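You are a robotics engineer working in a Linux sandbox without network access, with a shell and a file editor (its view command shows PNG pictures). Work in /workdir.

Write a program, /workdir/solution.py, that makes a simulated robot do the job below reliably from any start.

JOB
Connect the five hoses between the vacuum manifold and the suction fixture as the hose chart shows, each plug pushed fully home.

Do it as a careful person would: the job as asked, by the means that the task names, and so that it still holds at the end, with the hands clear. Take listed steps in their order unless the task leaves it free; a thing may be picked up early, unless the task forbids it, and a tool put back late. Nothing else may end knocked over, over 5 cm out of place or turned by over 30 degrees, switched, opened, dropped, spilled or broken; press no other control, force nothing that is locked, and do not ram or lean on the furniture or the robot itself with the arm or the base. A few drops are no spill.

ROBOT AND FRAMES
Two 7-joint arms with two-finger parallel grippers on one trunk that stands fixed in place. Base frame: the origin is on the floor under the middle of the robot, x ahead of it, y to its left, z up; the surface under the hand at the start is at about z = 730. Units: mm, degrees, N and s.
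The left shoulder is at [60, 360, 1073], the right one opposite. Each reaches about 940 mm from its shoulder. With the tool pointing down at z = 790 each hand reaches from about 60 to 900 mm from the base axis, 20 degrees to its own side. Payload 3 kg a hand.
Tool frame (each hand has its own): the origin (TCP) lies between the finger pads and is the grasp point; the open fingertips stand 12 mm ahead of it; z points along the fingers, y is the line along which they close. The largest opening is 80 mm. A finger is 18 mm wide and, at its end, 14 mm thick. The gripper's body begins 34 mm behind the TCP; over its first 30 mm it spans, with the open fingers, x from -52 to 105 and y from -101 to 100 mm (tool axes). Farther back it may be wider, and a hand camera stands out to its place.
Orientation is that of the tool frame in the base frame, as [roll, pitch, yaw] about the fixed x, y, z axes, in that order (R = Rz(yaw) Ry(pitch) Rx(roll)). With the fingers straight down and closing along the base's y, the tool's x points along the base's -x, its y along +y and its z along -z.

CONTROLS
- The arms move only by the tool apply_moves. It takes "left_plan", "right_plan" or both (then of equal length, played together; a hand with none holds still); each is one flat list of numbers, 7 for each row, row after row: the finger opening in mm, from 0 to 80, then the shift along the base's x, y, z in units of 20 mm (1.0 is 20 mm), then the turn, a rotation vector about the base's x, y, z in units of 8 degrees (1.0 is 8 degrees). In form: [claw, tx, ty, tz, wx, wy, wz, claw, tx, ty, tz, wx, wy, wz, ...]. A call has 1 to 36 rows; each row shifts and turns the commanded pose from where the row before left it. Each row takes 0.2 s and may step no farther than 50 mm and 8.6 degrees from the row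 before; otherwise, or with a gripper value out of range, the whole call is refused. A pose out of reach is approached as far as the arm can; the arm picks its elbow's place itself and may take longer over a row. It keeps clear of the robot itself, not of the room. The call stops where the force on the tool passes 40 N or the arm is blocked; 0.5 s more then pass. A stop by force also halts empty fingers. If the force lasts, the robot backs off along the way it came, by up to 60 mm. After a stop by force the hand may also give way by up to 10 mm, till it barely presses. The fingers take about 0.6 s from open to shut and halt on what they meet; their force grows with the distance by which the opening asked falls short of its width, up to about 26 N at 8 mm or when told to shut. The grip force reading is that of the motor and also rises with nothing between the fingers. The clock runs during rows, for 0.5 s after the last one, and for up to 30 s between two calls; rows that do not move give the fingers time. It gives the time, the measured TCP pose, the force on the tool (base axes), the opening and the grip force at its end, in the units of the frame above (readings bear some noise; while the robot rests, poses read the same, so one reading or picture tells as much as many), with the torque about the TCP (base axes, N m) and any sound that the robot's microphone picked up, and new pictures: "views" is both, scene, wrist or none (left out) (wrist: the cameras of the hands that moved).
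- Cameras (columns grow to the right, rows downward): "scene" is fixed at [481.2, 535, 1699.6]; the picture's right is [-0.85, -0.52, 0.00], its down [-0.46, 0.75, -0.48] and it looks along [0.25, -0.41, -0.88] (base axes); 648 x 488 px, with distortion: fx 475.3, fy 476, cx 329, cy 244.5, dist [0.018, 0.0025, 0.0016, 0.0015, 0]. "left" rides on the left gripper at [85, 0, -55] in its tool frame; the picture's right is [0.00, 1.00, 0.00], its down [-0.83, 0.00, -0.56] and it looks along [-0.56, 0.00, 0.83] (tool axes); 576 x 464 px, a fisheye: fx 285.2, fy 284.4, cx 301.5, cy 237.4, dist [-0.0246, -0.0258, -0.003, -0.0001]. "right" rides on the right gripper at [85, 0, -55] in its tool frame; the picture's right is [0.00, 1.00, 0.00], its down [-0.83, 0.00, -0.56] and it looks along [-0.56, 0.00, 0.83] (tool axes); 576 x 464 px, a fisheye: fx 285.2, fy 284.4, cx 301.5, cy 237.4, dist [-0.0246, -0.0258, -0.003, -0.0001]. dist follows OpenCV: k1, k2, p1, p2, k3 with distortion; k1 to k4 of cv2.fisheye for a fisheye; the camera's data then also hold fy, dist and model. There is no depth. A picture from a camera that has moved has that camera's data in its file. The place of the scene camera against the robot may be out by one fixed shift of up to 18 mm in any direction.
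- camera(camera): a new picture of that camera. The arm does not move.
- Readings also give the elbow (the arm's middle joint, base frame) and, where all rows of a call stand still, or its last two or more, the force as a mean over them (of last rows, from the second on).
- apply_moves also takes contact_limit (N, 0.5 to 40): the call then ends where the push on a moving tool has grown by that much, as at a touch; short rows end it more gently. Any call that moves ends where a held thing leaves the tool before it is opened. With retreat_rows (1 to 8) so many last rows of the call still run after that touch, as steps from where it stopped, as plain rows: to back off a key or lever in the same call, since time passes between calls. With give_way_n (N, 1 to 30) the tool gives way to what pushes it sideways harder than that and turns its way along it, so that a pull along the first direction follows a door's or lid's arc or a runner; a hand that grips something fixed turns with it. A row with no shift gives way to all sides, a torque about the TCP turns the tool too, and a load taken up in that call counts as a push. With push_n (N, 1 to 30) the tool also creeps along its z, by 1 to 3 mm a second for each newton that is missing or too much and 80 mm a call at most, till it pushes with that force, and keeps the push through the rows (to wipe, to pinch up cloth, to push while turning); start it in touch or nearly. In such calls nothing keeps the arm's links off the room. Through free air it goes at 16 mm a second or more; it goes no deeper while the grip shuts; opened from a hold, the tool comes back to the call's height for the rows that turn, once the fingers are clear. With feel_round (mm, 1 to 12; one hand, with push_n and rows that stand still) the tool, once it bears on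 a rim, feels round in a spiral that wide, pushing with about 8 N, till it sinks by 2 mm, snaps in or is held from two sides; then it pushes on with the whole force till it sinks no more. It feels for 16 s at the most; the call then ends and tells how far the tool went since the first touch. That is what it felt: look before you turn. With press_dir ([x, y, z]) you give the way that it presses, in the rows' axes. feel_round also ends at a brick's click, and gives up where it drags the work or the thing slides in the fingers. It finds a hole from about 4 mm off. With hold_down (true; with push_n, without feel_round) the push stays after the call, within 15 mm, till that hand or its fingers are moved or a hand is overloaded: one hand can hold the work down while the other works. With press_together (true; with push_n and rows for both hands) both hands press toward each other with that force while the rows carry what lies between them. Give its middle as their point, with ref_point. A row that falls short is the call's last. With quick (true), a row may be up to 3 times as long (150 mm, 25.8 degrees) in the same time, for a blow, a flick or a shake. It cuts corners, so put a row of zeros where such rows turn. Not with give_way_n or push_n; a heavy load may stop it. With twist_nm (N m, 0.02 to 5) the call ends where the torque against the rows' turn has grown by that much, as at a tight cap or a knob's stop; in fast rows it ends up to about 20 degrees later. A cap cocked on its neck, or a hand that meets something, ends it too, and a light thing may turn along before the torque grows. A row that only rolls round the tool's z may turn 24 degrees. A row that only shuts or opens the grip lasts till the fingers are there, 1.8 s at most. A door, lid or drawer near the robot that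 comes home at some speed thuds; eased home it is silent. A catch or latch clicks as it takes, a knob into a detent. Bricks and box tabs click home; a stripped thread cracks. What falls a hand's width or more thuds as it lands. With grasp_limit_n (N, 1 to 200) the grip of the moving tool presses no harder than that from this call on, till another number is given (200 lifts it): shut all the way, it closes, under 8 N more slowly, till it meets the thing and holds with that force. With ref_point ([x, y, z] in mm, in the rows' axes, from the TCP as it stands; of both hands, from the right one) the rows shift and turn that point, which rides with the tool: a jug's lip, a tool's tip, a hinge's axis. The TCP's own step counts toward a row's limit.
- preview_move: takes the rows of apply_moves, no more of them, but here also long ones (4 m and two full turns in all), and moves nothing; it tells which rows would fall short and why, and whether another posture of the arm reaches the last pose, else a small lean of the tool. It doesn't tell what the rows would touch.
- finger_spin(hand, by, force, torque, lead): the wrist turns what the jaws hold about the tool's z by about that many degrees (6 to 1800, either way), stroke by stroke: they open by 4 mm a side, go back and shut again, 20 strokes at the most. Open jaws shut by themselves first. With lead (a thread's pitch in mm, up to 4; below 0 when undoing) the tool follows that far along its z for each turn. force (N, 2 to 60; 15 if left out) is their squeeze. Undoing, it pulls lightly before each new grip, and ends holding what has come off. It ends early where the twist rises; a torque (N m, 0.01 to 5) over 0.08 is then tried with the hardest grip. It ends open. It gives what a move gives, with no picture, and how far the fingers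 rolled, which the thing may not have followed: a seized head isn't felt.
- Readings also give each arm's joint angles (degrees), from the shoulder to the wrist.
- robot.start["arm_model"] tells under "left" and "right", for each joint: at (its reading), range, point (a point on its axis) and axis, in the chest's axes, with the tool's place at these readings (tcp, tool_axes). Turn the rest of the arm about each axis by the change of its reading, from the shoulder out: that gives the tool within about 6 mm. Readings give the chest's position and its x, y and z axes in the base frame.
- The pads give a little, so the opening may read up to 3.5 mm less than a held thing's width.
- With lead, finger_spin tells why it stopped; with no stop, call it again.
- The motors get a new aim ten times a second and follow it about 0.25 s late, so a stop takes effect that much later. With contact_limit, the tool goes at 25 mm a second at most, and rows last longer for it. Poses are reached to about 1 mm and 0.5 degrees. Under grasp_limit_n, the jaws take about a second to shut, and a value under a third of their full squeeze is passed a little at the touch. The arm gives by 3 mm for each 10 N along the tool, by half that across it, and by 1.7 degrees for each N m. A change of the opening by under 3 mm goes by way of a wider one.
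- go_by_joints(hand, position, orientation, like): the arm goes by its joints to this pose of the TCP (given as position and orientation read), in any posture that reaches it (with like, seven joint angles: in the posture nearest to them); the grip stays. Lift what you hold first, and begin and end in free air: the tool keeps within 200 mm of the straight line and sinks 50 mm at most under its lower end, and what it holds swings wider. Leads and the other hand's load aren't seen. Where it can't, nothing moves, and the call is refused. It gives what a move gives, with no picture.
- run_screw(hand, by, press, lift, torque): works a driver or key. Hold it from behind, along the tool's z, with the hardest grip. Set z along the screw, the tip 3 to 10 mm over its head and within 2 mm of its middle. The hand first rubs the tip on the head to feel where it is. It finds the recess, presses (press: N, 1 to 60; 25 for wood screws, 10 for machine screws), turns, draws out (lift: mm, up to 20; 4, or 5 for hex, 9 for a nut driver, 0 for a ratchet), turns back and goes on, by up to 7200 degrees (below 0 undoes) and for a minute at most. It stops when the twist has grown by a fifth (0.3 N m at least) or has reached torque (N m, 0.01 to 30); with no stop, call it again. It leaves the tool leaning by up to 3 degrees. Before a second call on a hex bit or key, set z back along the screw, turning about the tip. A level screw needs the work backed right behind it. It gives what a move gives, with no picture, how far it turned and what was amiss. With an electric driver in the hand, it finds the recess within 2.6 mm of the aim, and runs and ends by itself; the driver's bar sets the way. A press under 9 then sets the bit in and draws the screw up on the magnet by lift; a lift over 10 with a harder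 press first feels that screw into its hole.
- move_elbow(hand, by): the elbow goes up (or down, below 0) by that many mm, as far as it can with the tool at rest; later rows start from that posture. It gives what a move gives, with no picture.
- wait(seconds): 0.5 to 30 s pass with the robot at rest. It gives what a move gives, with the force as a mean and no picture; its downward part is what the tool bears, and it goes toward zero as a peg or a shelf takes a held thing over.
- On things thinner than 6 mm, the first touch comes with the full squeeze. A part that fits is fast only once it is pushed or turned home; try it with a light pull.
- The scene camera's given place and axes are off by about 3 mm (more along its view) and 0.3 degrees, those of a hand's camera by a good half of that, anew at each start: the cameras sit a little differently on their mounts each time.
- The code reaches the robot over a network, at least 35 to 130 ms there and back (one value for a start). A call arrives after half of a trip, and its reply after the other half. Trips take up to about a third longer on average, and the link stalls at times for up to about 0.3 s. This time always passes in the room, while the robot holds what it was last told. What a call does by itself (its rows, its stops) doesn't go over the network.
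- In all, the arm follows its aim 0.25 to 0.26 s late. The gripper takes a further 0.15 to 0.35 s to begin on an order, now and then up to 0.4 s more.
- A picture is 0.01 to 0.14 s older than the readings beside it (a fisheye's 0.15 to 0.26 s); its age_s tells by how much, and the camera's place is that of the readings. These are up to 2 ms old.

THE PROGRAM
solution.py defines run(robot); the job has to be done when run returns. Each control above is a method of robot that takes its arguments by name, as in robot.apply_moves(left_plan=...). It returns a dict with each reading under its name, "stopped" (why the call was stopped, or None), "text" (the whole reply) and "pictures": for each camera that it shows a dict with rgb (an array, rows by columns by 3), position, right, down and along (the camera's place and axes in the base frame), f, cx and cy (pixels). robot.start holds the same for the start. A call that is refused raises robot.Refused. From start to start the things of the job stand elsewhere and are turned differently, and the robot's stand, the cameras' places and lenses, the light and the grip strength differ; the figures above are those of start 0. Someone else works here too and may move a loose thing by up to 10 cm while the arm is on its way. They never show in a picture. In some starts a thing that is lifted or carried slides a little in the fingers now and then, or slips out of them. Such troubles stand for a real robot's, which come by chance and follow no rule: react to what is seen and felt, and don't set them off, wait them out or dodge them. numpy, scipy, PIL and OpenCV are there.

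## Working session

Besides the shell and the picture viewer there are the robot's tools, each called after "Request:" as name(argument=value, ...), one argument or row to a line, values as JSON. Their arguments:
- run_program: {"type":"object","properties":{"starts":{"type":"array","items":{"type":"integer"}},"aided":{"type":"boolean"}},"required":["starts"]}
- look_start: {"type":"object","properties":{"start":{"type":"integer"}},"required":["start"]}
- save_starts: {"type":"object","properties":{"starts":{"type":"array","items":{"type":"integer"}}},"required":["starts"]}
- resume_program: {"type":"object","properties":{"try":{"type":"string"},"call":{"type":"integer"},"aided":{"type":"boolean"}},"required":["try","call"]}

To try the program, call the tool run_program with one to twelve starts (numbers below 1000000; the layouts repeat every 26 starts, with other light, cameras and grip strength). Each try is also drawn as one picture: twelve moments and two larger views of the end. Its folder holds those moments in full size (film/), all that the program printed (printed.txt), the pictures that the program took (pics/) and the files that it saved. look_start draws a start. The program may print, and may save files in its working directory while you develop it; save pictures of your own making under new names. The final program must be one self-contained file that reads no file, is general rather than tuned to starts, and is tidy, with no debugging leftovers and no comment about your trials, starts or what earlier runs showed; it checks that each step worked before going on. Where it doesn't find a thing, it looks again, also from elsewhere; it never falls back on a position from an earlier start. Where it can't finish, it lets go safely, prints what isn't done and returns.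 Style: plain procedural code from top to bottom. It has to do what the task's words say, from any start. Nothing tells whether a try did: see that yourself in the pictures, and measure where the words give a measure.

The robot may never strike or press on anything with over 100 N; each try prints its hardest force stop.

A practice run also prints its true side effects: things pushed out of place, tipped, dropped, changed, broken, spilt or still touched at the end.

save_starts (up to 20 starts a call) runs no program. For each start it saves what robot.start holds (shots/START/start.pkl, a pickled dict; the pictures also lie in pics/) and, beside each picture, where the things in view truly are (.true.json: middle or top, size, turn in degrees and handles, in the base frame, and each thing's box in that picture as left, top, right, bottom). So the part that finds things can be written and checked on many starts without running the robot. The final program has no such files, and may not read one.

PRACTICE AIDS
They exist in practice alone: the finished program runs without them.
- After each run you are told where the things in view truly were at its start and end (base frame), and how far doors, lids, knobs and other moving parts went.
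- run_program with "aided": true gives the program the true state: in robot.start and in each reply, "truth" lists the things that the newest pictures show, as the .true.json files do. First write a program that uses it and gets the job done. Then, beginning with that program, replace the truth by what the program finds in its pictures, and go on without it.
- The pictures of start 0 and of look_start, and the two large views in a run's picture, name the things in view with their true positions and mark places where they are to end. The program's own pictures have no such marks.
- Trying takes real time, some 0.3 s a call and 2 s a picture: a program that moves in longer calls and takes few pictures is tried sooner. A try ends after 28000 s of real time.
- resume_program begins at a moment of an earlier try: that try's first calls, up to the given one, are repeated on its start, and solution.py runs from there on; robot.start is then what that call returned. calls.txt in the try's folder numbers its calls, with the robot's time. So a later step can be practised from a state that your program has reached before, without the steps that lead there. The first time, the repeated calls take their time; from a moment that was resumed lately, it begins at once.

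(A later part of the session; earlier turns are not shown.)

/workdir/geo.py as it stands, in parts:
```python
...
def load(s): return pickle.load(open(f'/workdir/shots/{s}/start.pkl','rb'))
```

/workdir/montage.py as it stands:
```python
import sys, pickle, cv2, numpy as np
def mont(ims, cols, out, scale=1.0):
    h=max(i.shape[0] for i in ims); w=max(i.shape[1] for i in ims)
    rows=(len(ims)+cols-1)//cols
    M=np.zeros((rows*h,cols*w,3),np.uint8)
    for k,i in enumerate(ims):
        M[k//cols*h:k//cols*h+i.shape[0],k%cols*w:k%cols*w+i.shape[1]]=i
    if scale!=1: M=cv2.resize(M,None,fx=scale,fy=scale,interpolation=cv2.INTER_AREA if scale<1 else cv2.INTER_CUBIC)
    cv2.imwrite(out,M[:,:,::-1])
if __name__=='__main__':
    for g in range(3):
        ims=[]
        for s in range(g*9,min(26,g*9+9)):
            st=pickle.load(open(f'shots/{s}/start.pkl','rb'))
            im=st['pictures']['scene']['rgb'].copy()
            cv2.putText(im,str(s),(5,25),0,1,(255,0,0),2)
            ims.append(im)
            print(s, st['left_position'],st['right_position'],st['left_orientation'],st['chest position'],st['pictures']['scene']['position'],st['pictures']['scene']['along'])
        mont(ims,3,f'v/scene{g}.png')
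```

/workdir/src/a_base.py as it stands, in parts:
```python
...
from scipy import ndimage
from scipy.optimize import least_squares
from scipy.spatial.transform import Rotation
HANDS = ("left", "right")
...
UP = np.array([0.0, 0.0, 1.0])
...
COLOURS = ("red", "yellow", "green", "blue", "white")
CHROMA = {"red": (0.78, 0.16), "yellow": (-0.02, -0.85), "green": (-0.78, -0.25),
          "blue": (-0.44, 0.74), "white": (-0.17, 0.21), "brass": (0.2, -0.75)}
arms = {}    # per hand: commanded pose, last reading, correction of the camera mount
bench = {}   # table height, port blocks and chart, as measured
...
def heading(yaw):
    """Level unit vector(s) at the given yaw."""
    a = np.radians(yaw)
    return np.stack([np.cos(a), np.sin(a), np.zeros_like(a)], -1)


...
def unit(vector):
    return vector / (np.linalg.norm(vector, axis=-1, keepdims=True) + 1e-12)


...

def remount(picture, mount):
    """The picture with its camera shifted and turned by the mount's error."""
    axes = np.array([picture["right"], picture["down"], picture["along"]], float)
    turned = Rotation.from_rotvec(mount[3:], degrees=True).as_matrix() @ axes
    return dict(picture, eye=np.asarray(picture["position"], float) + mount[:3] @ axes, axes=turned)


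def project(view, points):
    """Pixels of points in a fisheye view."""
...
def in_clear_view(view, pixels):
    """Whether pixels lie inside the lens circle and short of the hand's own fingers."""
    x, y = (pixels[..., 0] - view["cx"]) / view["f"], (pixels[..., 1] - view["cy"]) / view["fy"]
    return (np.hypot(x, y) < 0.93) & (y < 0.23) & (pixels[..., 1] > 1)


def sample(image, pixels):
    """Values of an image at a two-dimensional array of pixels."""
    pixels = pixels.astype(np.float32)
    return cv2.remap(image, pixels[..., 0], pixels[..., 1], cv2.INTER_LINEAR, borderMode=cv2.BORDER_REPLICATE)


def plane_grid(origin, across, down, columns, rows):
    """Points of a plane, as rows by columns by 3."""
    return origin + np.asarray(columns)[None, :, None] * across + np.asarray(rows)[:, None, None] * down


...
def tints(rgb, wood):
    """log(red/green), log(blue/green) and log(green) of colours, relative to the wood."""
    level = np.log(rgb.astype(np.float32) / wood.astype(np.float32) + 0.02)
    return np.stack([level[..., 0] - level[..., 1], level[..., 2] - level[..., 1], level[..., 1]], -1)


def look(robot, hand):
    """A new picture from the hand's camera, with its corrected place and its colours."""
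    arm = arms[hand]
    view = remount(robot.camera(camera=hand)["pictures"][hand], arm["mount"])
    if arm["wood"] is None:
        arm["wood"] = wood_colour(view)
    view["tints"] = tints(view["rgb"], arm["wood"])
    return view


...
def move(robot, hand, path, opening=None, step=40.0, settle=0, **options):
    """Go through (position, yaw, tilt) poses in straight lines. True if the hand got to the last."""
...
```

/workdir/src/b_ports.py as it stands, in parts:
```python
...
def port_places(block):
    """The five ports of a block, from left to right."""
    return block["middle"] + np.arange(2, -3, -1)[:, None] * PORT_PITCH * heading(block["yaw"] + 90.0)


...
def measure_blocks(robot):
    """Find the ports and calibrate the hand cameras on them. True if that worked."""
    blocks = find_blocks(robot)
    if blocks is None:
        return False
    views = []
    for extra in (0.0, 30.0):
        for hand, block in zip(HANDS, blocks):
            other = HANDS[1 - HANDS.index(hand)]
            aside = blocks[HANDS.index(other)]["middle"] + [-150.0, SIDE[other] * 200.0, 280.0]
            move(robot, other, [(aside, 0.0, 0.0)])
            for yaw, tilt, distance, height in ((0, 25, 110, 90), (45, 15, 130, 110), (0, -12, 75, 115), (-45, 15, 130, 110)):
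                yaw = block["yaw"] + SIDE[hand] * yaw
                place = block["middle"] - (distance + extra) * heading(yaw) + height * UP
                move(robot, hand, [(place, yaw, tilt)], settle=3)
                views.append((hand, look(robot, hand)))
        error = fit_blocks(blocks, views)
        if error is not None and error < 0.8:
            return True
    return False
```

Request:
run_program(
  starts=[0,2,7,8,10,13,20,21],
  aided=true,
)

```text
start 0: the program ran to its end; ended at 46 s after 30 calls; force stops 0; side effects: none; picture: runs/006_start0/film.png
truly, at the start (base frame, mm): red hose middle [548.0, 139.0, 735.0]; red hose plug middle [542.0, 408.0, 738.0], turned 2.0 degrees; red hose plug middle [527.0, -127.0, 738.0], turned 169.0 degrees; yellow hose middle [702.0, 111.0, 734.0]; yellow hose plug middle [720.0, 379.0, 738.0], turned -1.0 degrees; yellow hose plug middle [663.0, -155.0, 738.0], turned 166.0 degrees; green hose middle [564.0, 37.0, 736.0]; green hose plug middle [652.0, 287.0, 738.0], turned -32.0 degrees; green hose plug middle [524.0, -227.0, 738.0], turned 171.0 degrees; blue hose middle [746.0, -25.0, 734.0]; blue hose plug middle [737.0, 244.0, 738.0], turned 17.0 degrees; blue hose plug middle [755.0, -294.0, 738.0], turned 14.0 degrees; white hose middle [689.0, -52.0, 735.0]; white hose plug middle [634.0, 211.0, 738.0], turned -169.0 degrees; white hose plug middle [731.0, -317.0, 738.0], turned 8.0 degrees
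truly, at the end (base frame, mm): red hose middle [548.0, 139.0, 735.0]; red hose plug middle [542.0, 408.0, 738.0], turned 2.0 degrees; red hose plug middle [527.0, -127.0, 738.0], turned 169.0 degrees; yellow hose middle [702.0, 111.0, 734.0]; yellow hose plug middle [720.0, 379.0, 738.0], turned -1.0 degrees; yellow hose plug middle [663.0, -155.0, 738.0], turned 166.0 degrees; green hose middle [564.0, 37.0, 736.0]; green hose plug middle [652.0, 287.0, 738.0], turned -32.0 degrees; green hose plug middle [524.0, -227.0, 738.0], turned 171.0 degrees; blue hose middle [746.0, -25.0, 734.0]; blue hose plug middle [737.0, 244.0, 738.0], turned 17.0 degrees; blue hose plug middle [755.0, -294.0, 738.0], turned 14.0 degrees; white hose middle [689.0, -52.0, 735.0]; white hose plug middle [634.0, 211.0, 738.0], turned -169.0 degrees; white hose plug middle [731.0, -317.0, 738.0], turned 8.0 degrees
True {'left': {'middle': array([805.80106647, 169.61054711, 770.42105309]), 'yaw': np.float64(-0.008424784141984484)}, 'right': {'middle': array([ 805.73310036, -140.10161991,  770.42105309]), 'yaw': np.float64(-0.14296732935899834)}, 'table': np.float64(730.4210530882231), 'origin': array([805.76708341,  14.7544636 , 730.42105309]), 'yaw': np.float64(-0.0756960567504914)} [array([ 1.69,  0.97, -1.87,  0.03, -0.22,  0.06]), array([ 0.77, -1.82, -0.  ,  0.1 , -0.17, -0.02])] 54.91317558288574 29.6
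67.63778877258301 40.3
False [ 814.9 -335.3 1033.5] None 1140.0]
right hand out of reach, approached as far as the arm can: row 6 (row 6: the arm is stretched; short by 32.0 mm and 1.0 degrees)
right joints allow a turn about the tool's z of: [120.0, -210.0]
chest position: [0.1, 0.0, 1073.0]
chest axes: [[1.0, 0.0, 0.0], [0.0, 1.0, 0.0], [0.0, 0.0, 1.0]]
False [ 797.3 -337.2 1030.7] stopped in row 8 (right hand): the arm was blocked; the commanded pose is now the measured one

start 2: the program ran to its end; ended at 45 s after 30 calls; force stops 0; side effects: none; picture: runs/006_start2/film.png
truly, at the start (base frame, mm): red hose middle [645.0, 231.0, 741.0]; red hose plug middle [454.0, 412.0, 738.0], turned 35.0 degrees; red hose plug middle [885.0, 145.0, 738.0], turned -88.0 degrees; yellow hose middle [731.0, 176.0, 734.0]; yellow hose plug middle [682.0, 439.0, 738.0], turned 32.0 degrees; yellow hose plug middle [737.0, -92.0, 738.0], turned 3.0 degrees; green hose middle [564.0, 51.0, 735.0]; green hose plug middle [676.0, 287.0, 746.0], turned -32.0 degrees; green hose plug middle [545.0, -210.0, 738.0], turned -172.0 degrees; blue hose middle [686.0, 74.0, 734.0]; blue hose plug middle [677.0, 342.0, 738.0], turned 20.0 degrees; blue hose plug middle [710.0, -193.0, 738.0], turned 7.0 degrees; white hose middle [622.0, 158.0, 734.0]; white hose plug middle [625.0, 427.0, 738.0], turned 5.0 degrees; white hose plug middle [617.0, -111.0, 738.0], turned 168.0 degrees
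truly, at the end (base frame, mm): red hose middle [645.0, 231.0, 741.0]; red hose plug middle [454.0, 412.0, 738.0], turned 35.0 degrees; red hose plug middle [885.0, 145.0, 738.0], turned -88.0 degrees; yellow hose middle [731.0, 176.0, 734.0]; yellow hose plug middle [682.0, 439.0, 738.0], turned 32.0 degrees; yellow hose plug middle [737.0, -92.0, 738.0], turned 3.0 degrees; green hose middle [564.0, 51.0, 735.0]; green hose plug middle [676.0, 287.0, 746.0], turned -32.0 degrees; green hose plug middle [545.0, -210.0, 738.0], turned -172.0 degrees; blue hose middle [686.0, 74.0, 734.0]; blue hose plug middle [677.0, 342.0, 738.0], turned 20.0 degrees; blue hose plug middle [710.0, -193.0, 738.0], turned 7.0 degrees; white hose middle [622.0, 158.0, 734.0]; white hose plug middle [625.0, 427.0, 738.0], turned 5.0 degrees; white hose plug middle [617.0, -111.0, 738.0], turned 168.0 degrees
True {'left': {'middle': array([756.08657062, 269.29388372, 770.34072857]), 'yaw': np.float64(0.03188820085508818)}, 'right': {'middle': array([755.94731002, -40.34098811, 770.34072857]), 'yaw': np.float64(-0.11066752011567903)}, 'table': np.float64(730.34072856535), 'origin': array([756.01694032, 114.4764478 , 730.34072857]), 'yaw': np.float64(-0.03938965963029542)} [array([ 1.19,  1.47, -1.19,  0.13, -0.17,  0.21]), array([ 0.24,  1.17,  1.73,  0.01,  0.25, -0.01])] 52.68575477600098 29.0
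66.45268106460571 40.0
False [ 819.7 -306.1 1028.8] None 
right hand out of reach, approached as far as the arm can: row 8 (row 8: the arm is stretched; short by 38.0 mm and 1.0 degrees)
right joints allow a turn about the tool's z of: [120.0, -210.0]
chest position: [0.2, 0.2, 1073.0]
chest axes: [[1.0, -0.0001, 0.0], [0.0001, 1.0, 0.0], [0.0, 0.0, 1.0]]
True [ 600.4 -349.7 1000.6] None

start 7: the program ran to its end; ended at 45 s after 30 calls; force stops 0; side effects: none; picture: runs/006_start7/film.png
truly, at the start (base frame, mm): red hose middle [503.0, 159.0, 734.0]; red hose plug middle [505.0, 428.0, 738.0], turned 20.0 degrees; red hose plug middle [500.0, -110.0, 738.0], turned 11.0 degrees; yellow hose middle [642.0, 181.0, 734.0]; yellow hose plug middle [613.0, 447.0, 738.0], turned 149.0 degrees; yellow hose plug middle [676.0, -86.0, 738.0], turned 5.0 degrees; green hose middle [406.0, 184.0, 734.0]; green hose plug middle [360.0, 449.0, 738.0], turned 14.0 degrees; green hose plug middle [451.0, -81.0, 738.0], turned 179.0 degrees; blue hose middle [630.0, 47.0, 737.0]; blue hose plug middle [691.0, 307.0, 738.0], turned -23.0 degrees; blue hose plug middle [612.0, -221.0, 738.0], turned -178.0 degrees; white hose middle [523.0, 86.0, 734.0]; white hose plug middle [521.0, 355.0, 738.0], turned 5.0 degrees; white hose plug middle [525.0, -183.0, 738.0], turned 169.0 degrees
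truly, at the end (base frame, mm): red hose middle [503.0, 159.0, 734.0]; red hose plug middle [505.0, 428.0, 738.0], turned 20.0 degrees; red hose plug middle [500.0, -110.0, 738.0], turned 11.0 degrees; yellow hose middle [642.0, 181.0, 734.0]; yellow hose plug middle [613.0, 447.0, 738.0], turned 149.0 degrees; yellow hose plug middle [676.0, -86.0, 738.0], turned 5.0 degrees; green hose middle [406.0, 184.0, 734.0]; green hose plug middle [360.0, 449.0, 738.0], turned 14.0 degrees; green hose plug middle [451.0, -81.0, 738.0], turned 179.0 degrees; blue hose middle [630.0, 47.0, 737.0]; blue hose plug middle [691.0, 307.0, 738.0], turned -23.0 degrees; blue hose plug middle [612.0, -221.0, 738.0], turned -178.0 degrees; white hose middle [523.0, 86.0, 734.0]; white hose plug middle [521.0, 355.0, 738.0], turned 5.0 degrees; white hose plug middle [525.0, -183.0, 738.0], turned 169.0 degrees
True {'left': {'middle': array([706.0510806 , 270.23018126, 767.89265971]), 'yaw': np.float64(0.007570202563229986)}, 'right': {'middle': array([705.99157313, -39.62258553, 767.89265971]), 'yaw': np.float64(-0.07860723871472498)}, 'table': np.float64(727.8926597119154), 'origin': array([706.02132687, 115.30379786, 727.89265971]), 'yaw': np.float64(-0.0355185180757475)} [array([ 1.33, -0.22,  0.5 , -0.03, -0.14,  0.03]), array([1.89, 0.54, 0.41, 0.17, 0.  , 0.16])] 58.57198476791382 28.6
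74.5581865310669 39.2
False [ 826.  -326.4 1023.2] None 
right hand out of reach, approached as far as the arm can: row 9 (row 9: the arm is stretched; short by 18.0 mm and 0.0 degrees)
right joints allow a turn about the tool's z of: [120.0, -210.0]
chest position: [0.1, 0.1, 1073.0]
chest axes: [[1.0, 0.0, 0.0], [0.0, 1.0, -0.0001], [0.0, 0.0001, 1.0]]
True [ 600.3 -349.9  999.5] None

start 8: the program ran to its end; ended at 45 s after 30 calls; force stops 0; side effects: none; picture: runs/006_start8/film.png
truly, at the start (base frame, mm): red hose middle [693.0, 190.0, 734.0]; red hose plug middle [678.0, 458.0, 738.0], turned 25.0 degrees; red hose plug middle [708.0, -79.0, 738.0], turned 14.0 degrees; yellow hose middle [594.0, 141.0, 734.0]; yellow hose plug middle [555.0, 407.0, 738.0], turned 18.0 degrees; yellow hose plug middle [632.0, -126.0, 738.0], turned 75.0 degrees; green hose middle [462.0, 86.0, 734.0]; green hose plug middle [413.0, 351.0, 738.0], turned 15.0 degrees; green hose plug middle [510.0, -178.0, 738.0], turned -180.0 degrees; blue hose middle [726.0, -5.0, 734.0]; blue hose plug middle [714.0, 263.0, 738.0], turned 16.0 degrees; blue hose plug middle [737.0, -274.0, 738.0], turned 14.0 degrees; white hose middle [539.0, 65.0, 734.0]; white hose plug middle [517.0, 333.0, 738.0], turned 9.0 degrees; white hose plug middle [561.0, -204.0, 738.0], turned 174.0 degrees
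truly, at the end (base frame, mm): red hose middle [693.0, 190.0, 734.0]; red hose plug middle [678.0, 458.0, 738.0], turned 25.0 degrees; red hose plug middle [708.0, -79.0, 738.0], turned 14.0 degrees; yellow hose middle [594.0, 141.0, 734.0]; yellow hose plug middle [555.0, 407.0, 738.0], turned 18.0 degrees; yellow hose plug middle [632.0, -126.0, 738.0], turned 75.0 degrees; green hose middle [462.0, 86.0, 734.0]; green hose plug middle [413.0, 351.0, 738.0], turned 15.0 degrees; green hose plug middle [510.0, -178.0, 738.0], turned -180.0 degrees; blue hose middle [726.0, -5.0, 734.0]; blue hose plug middle [714.0, 263.0, 738.0], turned 16.0 degrees; blue hose plug middle [737.0, -274.0, 738.0], turned 14.0 degrees; white hose middle [539.0, 65.0, 734.0]; white hose plug middle [517.0, 333.0, 738.0], turned 9.0 degrees; white hose plug middle [561.0, -204.0, 738.0], turned 174.0 degrees
True {'left': {'middle': array([755.45930863, 219.86851057, 768.59410009]), 'yaw': np.float64(0.1872022060843929)}, 'right': {'middle': array([755.72088319, -90.06305465, 768.59410009]), 'yaw': np.float64(-0.18528005328705033)}, 'table': np.float64(728.5941000912003), 'origin': array([755.59009591,  64.90272796, 728.59410009]), 'yaw': np.float64(0.0009610763986712817)} [array([ 0.93,  1.46,  0.92,  0.06, -0.1 ,  0.07]), array([ 1.53, -1.84,  3.88,  0.24, -0.07,  0.06])] 52.22382068634033 28.6
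66.39940619468689 39.6
False [ 821.4 -328.7 1026.3] None and out of reach, approached as far as the arm can: row 7 (row 7: the arm is stretched; short by 19.0 mm and 1.0 degrees)
right joints allow a turn about the tool's z of: [120.0, -210.0]
chest position: [-0.0, 0.0, 1073.0]
chest axes: [[1.0, 0.0, 0.0001], [0.0, 1.0, -0.0001], [-0.0001, 0.0001, 1.0]]
True [ 599.4 -350.4 1000.6] None

start 10: the program ran to its end; ended at 46 s after 30 calls; force stops 0; side effects: none; picture: runs/006_start10/film.png
truly, at the start (base frame, mm): red hose middle [482.0, 186.0, 735.0]; red hose plug middle [499.0, 454.0, 738.0], turned -2.0 degrees; red hose plug middle [427.0, -74.0, 738.0], turned 159.0 degrees; yellow hose middle [583.0, 184.0, 734.0]; yellow hose plug middle [567.0, 453.0, 738.0], turned -179.0 degrees; yellow hose plug middle [600.0, -84.0, 738.0], turned 10.0 degrees; green hose middle [470.0, 83.0, 737.0]; green hose plug middle [482.0, 349.0, 738.0], turned 4.0 degrees; green hose plug middle [411.0, -179.0, 738.0], turned 165.0 degrees; blue hose middle [662.0, 191.0, 736.0]; blue hose plug middle [687.0, 457.0, 738.0], turned -1.0 degrees; blue hose plug middle [579.0, -61.0, 739.0], turned 180.0 degrees; white hose middle [644.0, 59.0, 734.0]; white hose plug middle [606.0, 324.0, 738.0], turned 7.0 degrees; white hose plug middle [690.0, -206.0, 738.0], turned 35.0 degrees
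truly, at the end (base frame, mm): red hose middle [482.0, 186.0, 735.0]; red hose plug middle [499.0, 454.0, 738.0], turned -2.0 degrees; red hose plug middle [427.0, -74.0, 738.0], turned 159.0 degrees; yellow hose middle [583.0, 184.0, 734.0]; yellow hose plug middle [567.0, 453.0, 738.0], turned -179.0 degrees; yellow hose plug middle [600.0, -84.0, 738.0], turned 10.0 degrees; green hose middle [470.0, 83.0, 737.0]; green hose plug middle [482.0, 349.0, 738.0], turned 4.0 degrees; green hose plug middle [411.0, -179.0, 738.0], turned 165.0 degrees; blue hose middle [662.0, 191.0, 736.0]; blue hose plug middle [687.0, 457.0, 738.0], turned -1.0 degrees; blue hose plug middle [579.0, -61.0, 739.0], turned 180.0 degrees; white hose middle [644.0, 59.0, 734.0]; white hose plug middle [606.0, 324.0, 738.0], turned 7.0 degrees; white hose plug middle [690.0, -206.0, 738.0], turned 35.0 degrees
True {'left': {'middle': array([705.14177828, 270.18632694, 770.00351628]), 'yaw': np.float64(-0.040243460790926056)}, 'right': {'middle': array([705.79441664, -39.96351536, 770.00351628]), 'yaw': np.float64(0.10378490887607171)}, 'table': np.float64(730.0035162765398), 'origin': array([705.46809746, 115.11140579, 730.00351628]), 'yaw': np.float64(0.03177072404257283)} [array([-1.39, -0.01,  0.7 , -0.03, -0.04,  0.12]), array([ 1.96, -1.78, -0.96,  0.1 , -0.31,  0.06])] 49.962648153305054 28.4
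64.1482253074646 39.6
False [ 825.3 -324.5 1024.2] None 143.5]
right hand out of reach, approached as far as the arm can: row 9 (row 9: the arm is stretched; short by 22.0 mm and 1.0 degrees)
right joints allow a turn about the tool's z of: [120.0, -210.0]
chest position: [-0.0, 0.1, 1073.1]
chest axes: [[1.0, 0.0, 0.0], [0.0, 1.0, 0.0], [0.0, 0.0, 1.0]]
True [ 599.7 -350.4  999.6] None

start 13: the program ran to its end; ended at 45 s after 30 calls; force stops 0; side effects: none; picture: runs/006_start13/film.png
truly, at the start (base frame, mm): red hose middle [492.0, 256.0, 736.0]; red hose plug middle [555.0, 518.0, 738.0], turned 166.0 degrees; red hose plug middle [419.0, -2.0, 738.0], turned -23.0 degrees; yellow hose middle [605.0, 221.0, 734.0]; yellow hose plug middle [597.0, 489.0, 738.0], turned 179.0 degrees; yellow hose plug middle [655.0, -42.0, 738.0], turned 0.0 degrees; green hose middle [444.0, 129.0, 734.0]; green hose plug middle [448.0, 398.0, 738.0], turned 120.0 degrees; green hose plug middle [441.0, -140.0, 738.0], turned 3.0 degrees; blue hose middle [625.0, 149.0, 736.0]; blue hose plug middle [580.0, 412.0, 738.0], turned -2.0 degrees; blue hose plug middle [718.0, -101.0, 739.0], turned -124.0 degrees; white hose middle [641.0, 40.0, 736.0]; white hose plug middle [657.0, 309.0, 738.0], turned 179.0 degrees; white hose plug middle [618.0, -228.0, 738.0], turned -6.0 degrees
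truly, at the end (base frame, mm): red hose middle [492.0, 256.0, 736.0]; red hose plug middle [555.0, 518.0, 738.0], turned 166.0 degrees; red hose plug middle [419.0, -2.0, 738.0], turned -23.0 degrees; yellow hose middle [605.0, 221.0, 734.0]; yellow hose plug middle [597.0, 489.0, 738.0], turned 179.0 degrees; yellow hose plug middle [655.0, -42.0, 738.0], turned 0.0 degrees; green hose middle [444.0, 129.0, 734.0]; green hose plug middle [448.0, 398.0, 738.0], turned 120.0 degrees; green hose plug middle [441.0, -140.0, 738.0], turned 3.0 degrees; blue hose middle [625.0, 149.0, 736.0]; blue hose plug middle [580.0, 412.0, 738.0], turned -2.0 degrees; blue hose plug middle [718.0, -101.0, 739.0], turned -124.0 degrees; white hose middle [641.0, 40.0, 736.0]; white hose plug middle [657.0, 309.0, 738.0], turned 179.0 degrees; white hose plug middle [618.0, -228.0, 738.0], turned -6.0 degrees
True {'left': {'middle': array([755.52252465, 270.97850944, 770.32122151]), 'yaw': np.float64(0.006906501240362005)}, 'right': {'middle': array([755.60839191, -39.26119607, 770.32122151]), 'yaw': np.float64(-0.09092314639457057)}, 'table': np.float64(730.321221507937), 'origin': array([755.56545828, 115.85865669, 730.32122151]), 'yaw': np.float64(-0.04200832257710428)} [array([ 3.03, -0.31, -1.33, -0.18, -0.06,  0.03]), array([ 1.75, -1.11, -1.8 ,  0.2 , -0.21,  0.15])] 59.45378351211548 28.9
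74.79453802108765 39.2
False [ 819.2 -306.1 1028.3] None 153.4]
right hand out of reach, approached as far as the arm can: row 8 (row 8: the arm is stretched; short by 38.0 mm and 1.0 degrees)
right joints allow a turn about the tool's z of: [120.0, -210.0]
chest position: [0.0, -0.2, 1073.1]
chest axes: [[1.0, 0.0, 0.0], [0.0, 1.0, 0.0], [0.0, 0.0, 1.0]]
True [ 599.5 -348.3 1000.3] None

start 20: the program ran to its end; ended at 46 s after 30 calls; force stops 0; side effects: none; picture: runs/006_start20/film.png
truly, at the start (base frame, mm): red hose middle [445.0, 97.0, 734.0]; red hose plug middle [488.0, 362.0, 738.0], turned 167.0 degrees; red hose plug middle [400.0, -169.0, 738.0], turned -3.0 degrees; yellow hose middle [684.0, 120.0, 734.0]; yellow hose plug middle [698.0, 389.0, 738.0], turned 7.0 degrees; yellow hose plug middle [669.0, -148.0, 738.0], turned 62.0 degrees; green hose middle [420.0, 123.0, 736.0]; green hose plug middle [391.0, 390.0, 738.0], turned 4.0 degrees; green hose plug middle [478.0, -138.0, 738.0], turned -160.0 degrees; blue hose middle [643.0, 27.0, 734.0]; blue hose plug middle [645.0, 296.0, 738.0], turned 13.0 degrees; blue hose plug middle [641.0, -242.0, 738.0], turned 11.0 degrees; white hose middle [504.0, 49.0, 735.0]; white hose plug middle [413.0, 301.0, 738.0], turned 21.0 degrees; white hose plug middle [558.0, -213.0, 738.0], turned -171.0 degrees
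truly, at the end (base frame, mm): red hose middle [445.0, 97.0, 734.0]; red hose plug middle [488.0, 362.0, 738.0], turned 167.0 degrees; red hose plug middle [400.0, -169.0, 738.0], turned -3.0 degrees; yellow hose middle [684.0, 120.0, 734.0]; yellow hose plug middle [698.0, 389.0, 738.0], turned 7.0 degrees; yellow hose plug middle [669.0, -148.0, 738.0], turned 62.0 degrees; green hose middle [420.0, 123.0, 736.0]; green hose plug middle [391.0, 390.0, 738.0], turned 4.0 degrees; green hose plug middle [478.0, -138.0, 738.0], turned -160.0 degrees; blue hose middle [643.0, 27.0, 734.0]; blue hose plug middle [645.0, 296.0, 738.0], turned 13.0 degrees; blue hose plug middle [641.0, -242.0, 738.0], turned 11.0 degrees; white hose middle [504.0, 49.0, 735.0]; white hose plug middle [413.0, 301.0, 738.0], turned 21.0 degrees; white hose plug middle [558.0, -213.0, 738.0], turned -171.0 degrees
True {'left': {'middle': array([706.61715139, 169.75126508, 770.73801727]), 'yaw': np.float64(-0.015087556491104529)}, 'right': {'middle': array([ 706.23033556, -140.18079616,  770.73801727]), 'yaw': np.float64(-0.07973092548260212)}, 'table': np.float64(730.7380172742552), 'origin': array([706.42374348,  14.78523446, 730.73801727]), 'yaw': np.float64(-0.04740924098685333)} [array([-1.16, -0.12,  1.24,  0.2 ,  0.05,  0.1 ]), array([ 1.59, -0.54, -1.18,  0.07, -0.09,  0.03])] 54.47233843803406 28.4
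69.76028680801392 39.1
False [ 826.4 -366.1 1024.7] None t of reach, approached as far as the arm can: row 8 (row 8: the arm is stretched; short by 3.0 mm and 0.0 degrees)
right joints allow a turn about the tool's z of: [120.0, -210.0]
chest position: [-0.2, 0.0, 1073.0]
chest axes: [[1.0, 0.0001, 0.0003], [-0.0001, 1.0, -0.0001], [-0.0003, 0.0001, 1.0]]
True [ 601.8 -348.6 1000.4] None

start 21: the program ran to its end; ended at 45 s after 30 calls; force stops 0; side effects: none; picture: runs/006_start21/film.png
truly, at the start (base frame, mm): red hose middle [606.0, 22.0, 734.0]; red hose plug middle [606.0, 291.0, 738.0], turned 20.0 degrees; red hose plug middle [606.0, -247.0, 738.0], turned 8.0 degrees; yellow hose middle [774.0, 111.0, 734.0]; yellow hose plug middle [768.0, 380.0, 738.0], turned 11.0 degrees; yellow hose plug middle [780.0, -158.0, 738.0], turned 66.0 degrees; green hose middle [484.0, 47.0, 734.0]; green hose plug middle [489.0, 315.0, 738.0], turned 3.0 degrees; green hose plug middle [478.0, -222.0, 738.0], turned 168.0 degrees; blue hose middle [742.0, -1.0, 734.0]; blue hose plug middle [747.0, 268.0, 738.0], turned 13.0 degrees; blue hose plug middle [736.0, -270.0, 738.0], turned 10.0 degrees; white hose middle [663.0, -14.0, 734.0]; white hose plug middle [666.0, 255.0, 738.0], turned 4.0 degrees; white hose plug middle [660.0, -283.0, 738.0], turned 169.0 degrees
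truly, at the end (base frame, mm): red hose middle [606.0, 22.0, 734.0]; red hose plug middle [606.0, 291.0, 738.0], turned 20.0 degrees; red hose plug middle [606.0, -247.0, 738.0], turned 8.0 degrees; yellow hose middle [774.0, 111.0, 734.0]; yellow hose plug middle [768.0, 380.0, 738.0], turned 11.0 degrees; yellow hose plug middle [780.0, -158.0, 738.0], turned 66.0 degrees; green hose middle [484.0, 47.0, 734.0]; green hose plug middle [489.0, 315.0, 738.0], turned 3.0 degrees; green hose plug middle [478.0, -222.0, 738.0], turned 168.0 degrees; blue hose middle [742.0, -1.0, 734.0]; blue hose plug middle [747.0, 268.0, 738.0], turned 13.0 degrees; blue hose plug middle [736.0, -270.0, 738.0], turned 10.0 degrees; white hose middle [663.0, -14.0, 734.0]; white hose plug middle [666.0, 255.0, 738.0], turned 4.0 degrees; white hose plug middle [660.0, -283.0, 738.0], turned 169.0 degrees
True {'left': {'middle': array([805.48640105, 169.90545176, 770.47197901]), 'yaw': np.float64(0.06822273375622967)}, 'right': {'middle': array([ 805.68344702, -140.26705928,  770.47197901]), 'yaw': np.float64(-0.02697580548012575)}, 'table': np.float64(730.47197900874), 'origin': array([805.58492404,  14.81919624, 730.47197901]), 'yaw': np.float64(0.02062346413805196)} [array([ 0.46,  1.05, -1.21, -0.13, -0.12,  0.04]), array([-1.22,  0.5 ,  1.94,  0.04, -0.07,  0.02])] 56.84233546257019 29.1
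71.93654656410217 39.7
False [ 814.5 -334.8 1033. ] None 1150.4]
right hand out of reach, approached as far as the arm can: row 6 (row 6: the arm is stretched; short by 34.0 mm and 1.0 degrees)
right joints allow a turn about the tool's z of: [120.0, -210.0]
chest position: [0.1, 0.1, 1073.1]
chest axes: [[1.0, 0.0, 0.0], [0.0, 1.0, 0.0], [0.0, 0.0, 1.0]]
True [ 600.  -349.2  999.4] None
```

```bash
cd /workdir; sed -i 's/((0, 25, 110, 90), (45, 15, 130, 110), (0, -12, 75, 115), (-45, 15, 130, 110))/((0, 48, 80, 90), (45, 15, 130, 110), (0, -20, 70, 115), (-45, 15, 130, 110))/' src/b_ports.py
cat > dev.py <<'E'
import glob,pickle,json,sys
for f in sorted(glob.glob('/workdir/src/[a-y]_*.py')): exec(compile(open(f).read(),f,'exec'))
from montage import mont
def load_log(d):
    LOG,b,a=pickle.load(open(f'{d}/log.pkl','rb'))
    bench.clear(); bench.update(b)
    for h in HANDS: arms[h]=dict(mount=a[h][0],wood=a[h][1])
    out=[]
    for h,v,p,R in LOG:
        v=remount(v,arms[h]['mount']); v['tints']=tints(v['rgb'],arms[h]['wood']); v['hand']=h; v['at']=p; v['at_axes']=R; out.append(v)
    return out
E
python3 -c "
exec(open('dev.py').read())
ims=[]
for s in (2,8):
    V=load_log(f'runs/006_start{s}'); ims+=[v['rgb'] for v in V[-3:]]
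mont(ims,3,'v/a.png')
"
```

```text
(no output)
```

View /workdir/v/a.png

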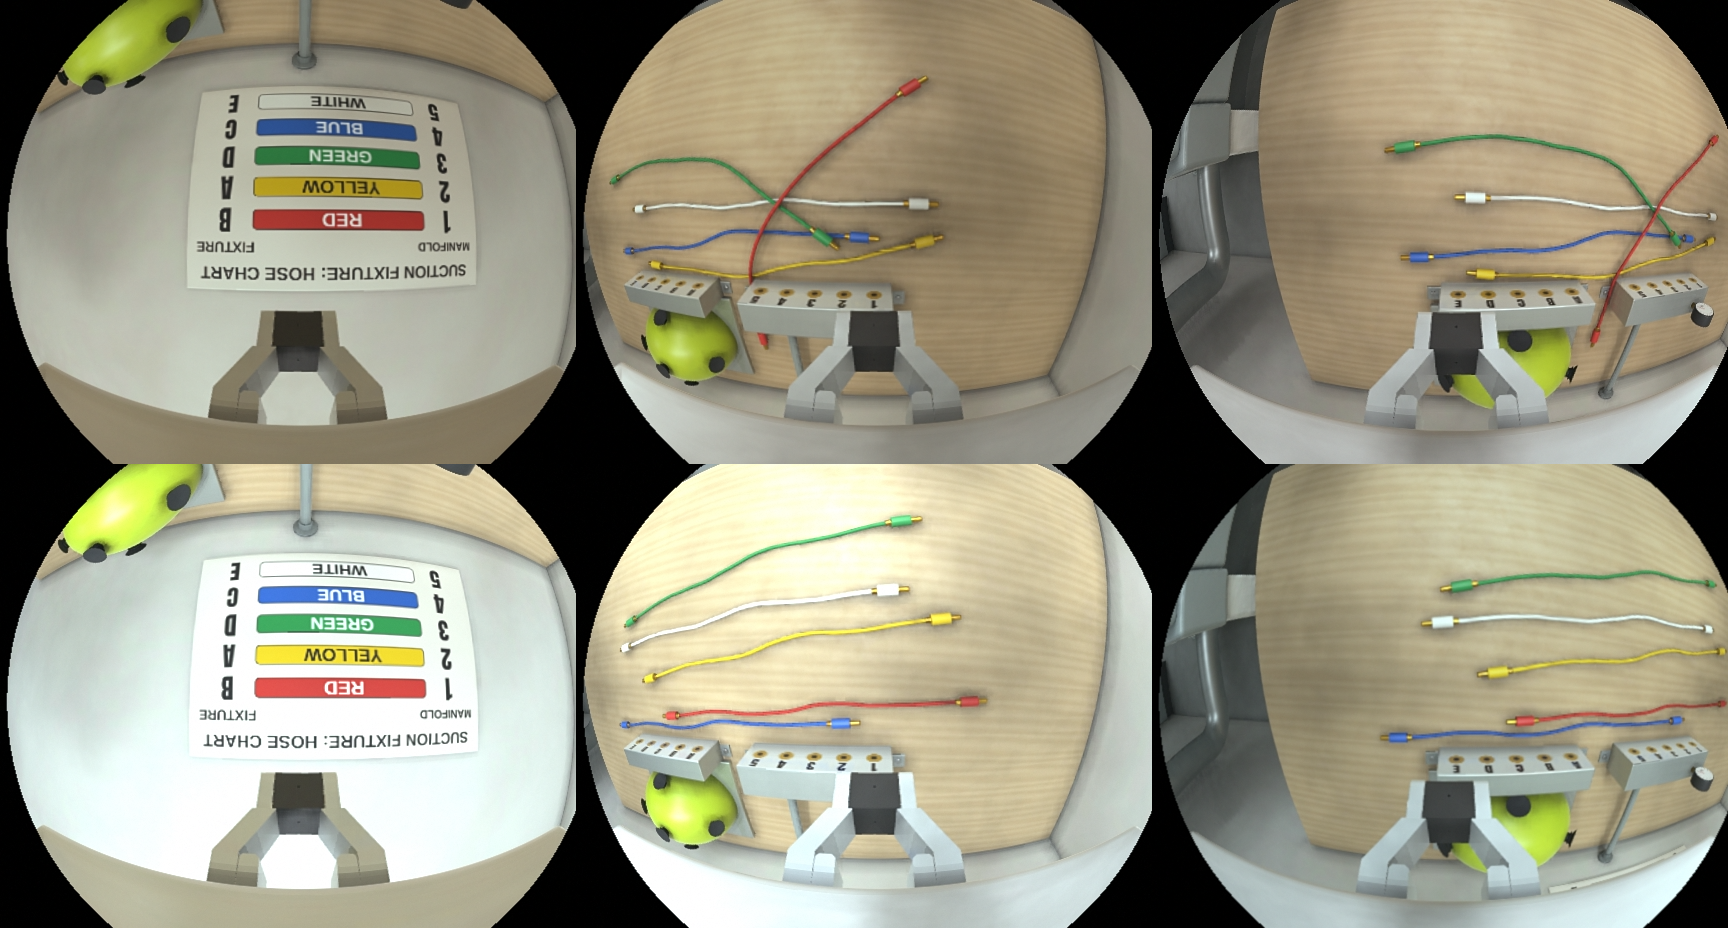

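```bash
cd /workdir; cat > src/c_chart.py <<'E'

# ---------------------------------------------------------------- the chart

def glyph(ink, box):
    """The ink in a box, scaled to a fixed height and made ready for correlation."""
    rows, columns = box
    scale = (rows.stop - rows.start) / 32.0
    v, u = np.mgrid[-19.5:20, -13.5:14]
    pixels = np.stack([(columns.start + columns.stop - 1) / 2 + u * scale, (rows.start + rows.stop - 1) / 2 + v * scale], -1)
    shape = cv2.GaussianBlur(sample(ink, pixels), (0, 0), 0.8)
    return unit((shape - shape.mean()).ravel())


def ink_marks(rgb, window):
    """How dark each pixel is against its surroundings, and the boxes of the dark marks."""
    grey = rgb.astype(np.float32).mean(2) + 1
    ink = 1 - grey / cv2.morphologyEx(grey, cv2.MORPH_CLOSE, np.ones((window, window), np.uint8))
    return ink, ndimage.find_objects(ndimage.label(ink > 0.33)[0])


def port_label(block, place, views):
    """The glyph printed above a port, from the view that shows it largest."""
    points = plane_grid(place, heading(block["yaw"] - 90.0), -UP, np.arange(-14, 14.1, 0.5), np.arange(-38.5, -12.4, 0.5))
    best, largest = None, 0.0
    for view in views:
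        pixels = project(view, points)
        size = abs(np.linalg.det([pixels[0, -1] - pixels[0, 0], pixels[-1, 0] - pixels[0, 0]]))
        if size > largest and in_clear_view(view, pixels).all():
            ink, boxes = ink_marks(sample(view["rgb"], pixels), 25)
            boxes = [box for box in boxes if 30 < box[0].stop - box[0].start < 50]
            if len(boxes) == 1:
                best, largest = glyph(ink, boxes[0]), size
    return best


def chart_rows(view):
    """For each hose colour the two glyphs at the ends of its bar on the chart, or None."""
    wall = bench["origin"] + 300.0 * heading(bench["yaw"])
    points = plane_grid(wall, heading(bench["yaw"] - 90.0), -UP, np.arange(-550, 350, 0.8), np.arange(-600, -40, 0.8))
    pixels = project(view, points)
    clear = in_clear_view(view, pixels)
    shares = colour_shares(sample(view["tints"], pixels))
    bars = {}
    for colour in COLOURS[:4]:
        boxes = ndimage.find_objects(ndimage.label((shares[colour] > 0.6) & clear)[0])
        boxes = [box for box in boxes if box[1].stop - box[1].start > max(100, 4 * (box[0].stop - box[0].start))]
        if len(boxes) != 1:
            return None
        bars[colour] = [(boxes[0][0].start + boxes[0][0].stop) / 2, boxes[0][0].stop - boxes[0][0].start,
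                        boxes[0][1].start, boxes[0][1].stop]
    _, height, left, right = np.median(list(bars.values()), 0)
    ink, boxes = ink_marks(sample(view["rgb"], pixels), 31)
    boxes = [box for box in boxes if 0.8 < (box[0].stop - box[0].start) / height < 1.4
             and box[1].stop - box[1].start < height and clear[box].all()]
    reach = 0.35 * (right - left)
    columns = ([box for box in boxes if left - reach < box[1].stop < left],
               [box for box in boxes if right < box[1].start < right + reach])
    if any(len(column) != len(COLOURS) for column in columns):
        return None
    rows = {}
    for first, second in zip(*columns):
        level = (first[0].start + first[0].stop) / 2
        named = [colour for colour, bar in bars.items() if abs(bar[0] - level) < height / 2]
        rows[named[0] if named else "white"] = (glyph(ink, first), glyph(ink, second))
    return rows if len(rows) == len(COLOURS) else None


def match_chart(rows, labels):
    """For each hand and colour the port whose label the chart names, or None if that is in doubt."""
    best, best_score = None, 0.6
    for columns in ((0, 1), (1, 0)):
        chart, score = {}, 1.0
        for hand, column in zip(HANDS, columns):
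            likeness = np.array([[rows[colour][column] @ label for label in labels[hand]] for colour in COLOURS])
            colours, ports = linear_sum_assignment(-likeness)
            chart[hand] = {COLOURS[c]: int(p) for c, p in zip(colours, ports)}
            score = min(score, likeness[colours, ports].min())
        if score > best_score:
            best, best_score = chart, score
    return best


def read_chart(robot, port_views):
    """Read the chart by matching its glyphs with the labels over the ports. True if that worked."""
    labels = {hand: [port_label(bench[hand], place, port_views) for place in port_places(bench[hand])] for hand in HANDS}
    if any(label is None for hand in HANDS for label in labels[hand]):
        return False
    move(robot, "right", [survey_pose("right")])
    move(robot, "left", [(bench_point(120, 120, 330), bench["yaw"], 20.0)])
    for distance, sideways, height in ((0, 100, 380), (60, 60, 420), (60, 180, 360), (160, 100, 450)):
        move(robot, "left", [(bench_point(distance, sideways, height), bench["yaw"], 52.0)], settle=2)
        rows = chart_rows(look(robot, "left"))
        bench["chart"] = rows and match_chart(rows, labels)
        if bench["chart"]:
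            return True
    return False

E
python3 - <<'E'
s=open('/workdir/src/a_base.py').read()
s=s.replace("from scipy.optimize import least_squares","from scipy.optimize import least_squares, linear_sum_assignment")
s=s.replace('''def look(robot, hand):''','''def colour_shares(shade):
    """For each hose colour and for brass, how much of it (0 to 1) each pixel shows."""
    shares = {}
    for name, chroma in CHROMA.items():
        size = np.hypot(*chroma)
        along = (shade[..., 0] * chroma[0] + shade[..., 1] * chroma[1]) / size
        beside = np.abs(shade[..., 0] * chroma[1] - shade[..., 1] * chroma[0]) / size
        purity = np.clip((0.75 * along + 0.06 - beside) / (0.3 * np.abs(along) + 0.03), 0, 1)
        shares[name] = np.clip((along / size - 0.15) / 0.6, 0, 1) * purity
    shares["white"] *= 1 - np.clip(2.5 * cv2.dilate(shares["blue"] - 0.45, np.ones((5, 5), np.uint8)), 0, 1)
    shares["blue"] *= 1 - shares["white"] * (shade[..., 2] > -0.15)
    return shares


def look(robot, hand):''')
s=s.replace('''def remount(''','''def bench_point(distance, sideways, height):
    """The place so far in front of the port faces, left of the gap between the blocks and over the table."""
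    return bench["origin"] - distance * heading(bench["yaw"]) + sideways * heading(bench["yaw"] + 90.0) + height * UP


def on_bench(points):
    """The reverse of bench_point."""
    offset = np.asarray(points) - bench["origin"]
    return -offset @ heading(bench["yaw"]), offset @ heading(bench["yaw"] + 90.0), offset[..., 2]


def remount(''')
open('/workdir/src/a_base.py','w').write(s)
E
python3 -c "
exec(open('dev.py').read())
ims=[]
for s in (0,2,7,8,10,13,20,21):
    V=load_log(f'runs/006_start{s}')
    labels={hand: [port_label(bench[hand], place, V[2:-3]) for place in port_places(bench[hand])] for hand in HANDS}
    rows=chart_rows(V[-3])
    print(s,[l is not None for h in HANDS for l in labels[h]].count(True),rows is not None)
    if rows is None: continue
    print(match_chart(rows,labels))
    for h,c in zip(HANDS,(0,1)):
        M=np.array([[rows[k][c]@l for l in labels[h]] for k in COLOURS]); S=np.sort(M,1); print('  ',S[:,-1].round(2),S[:,-2].round(2))
    g=[l for h in HANDS for l in labels[h]]+[rows[k][c] for c in (0,1) for k in COLOURS]
    ims+=[np.dstack([np.clip(128+x.reshape(40,28)*2500,0,255).astype(np.uint8)]*3) for x in g]
mont(ims,20,'v/a.png',1.5)
"
```

```text
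0 9 TrueTraceback (most recent call last):
  File "<string>", line 10, in <module>
    print(match_chart(rows,labels))
          ~~~~~~~~~~~^^^^^^^^^^^^^
  File "/workdir/src/c_chart.py", line 74, in match_chart
    likeness = np.array([[rows[colour][column] @ label for label in labels[hand]] for colour in COLOURS])
                          ~~~~~~~~~~~~~~~~~~~~~^~~~~~~
ValueError: matmul: Input operand 1 does not have enough dimensions (has 0, gufunc core with signature (n?,k),(k,m?)->(n?,m?) requires 1)
```

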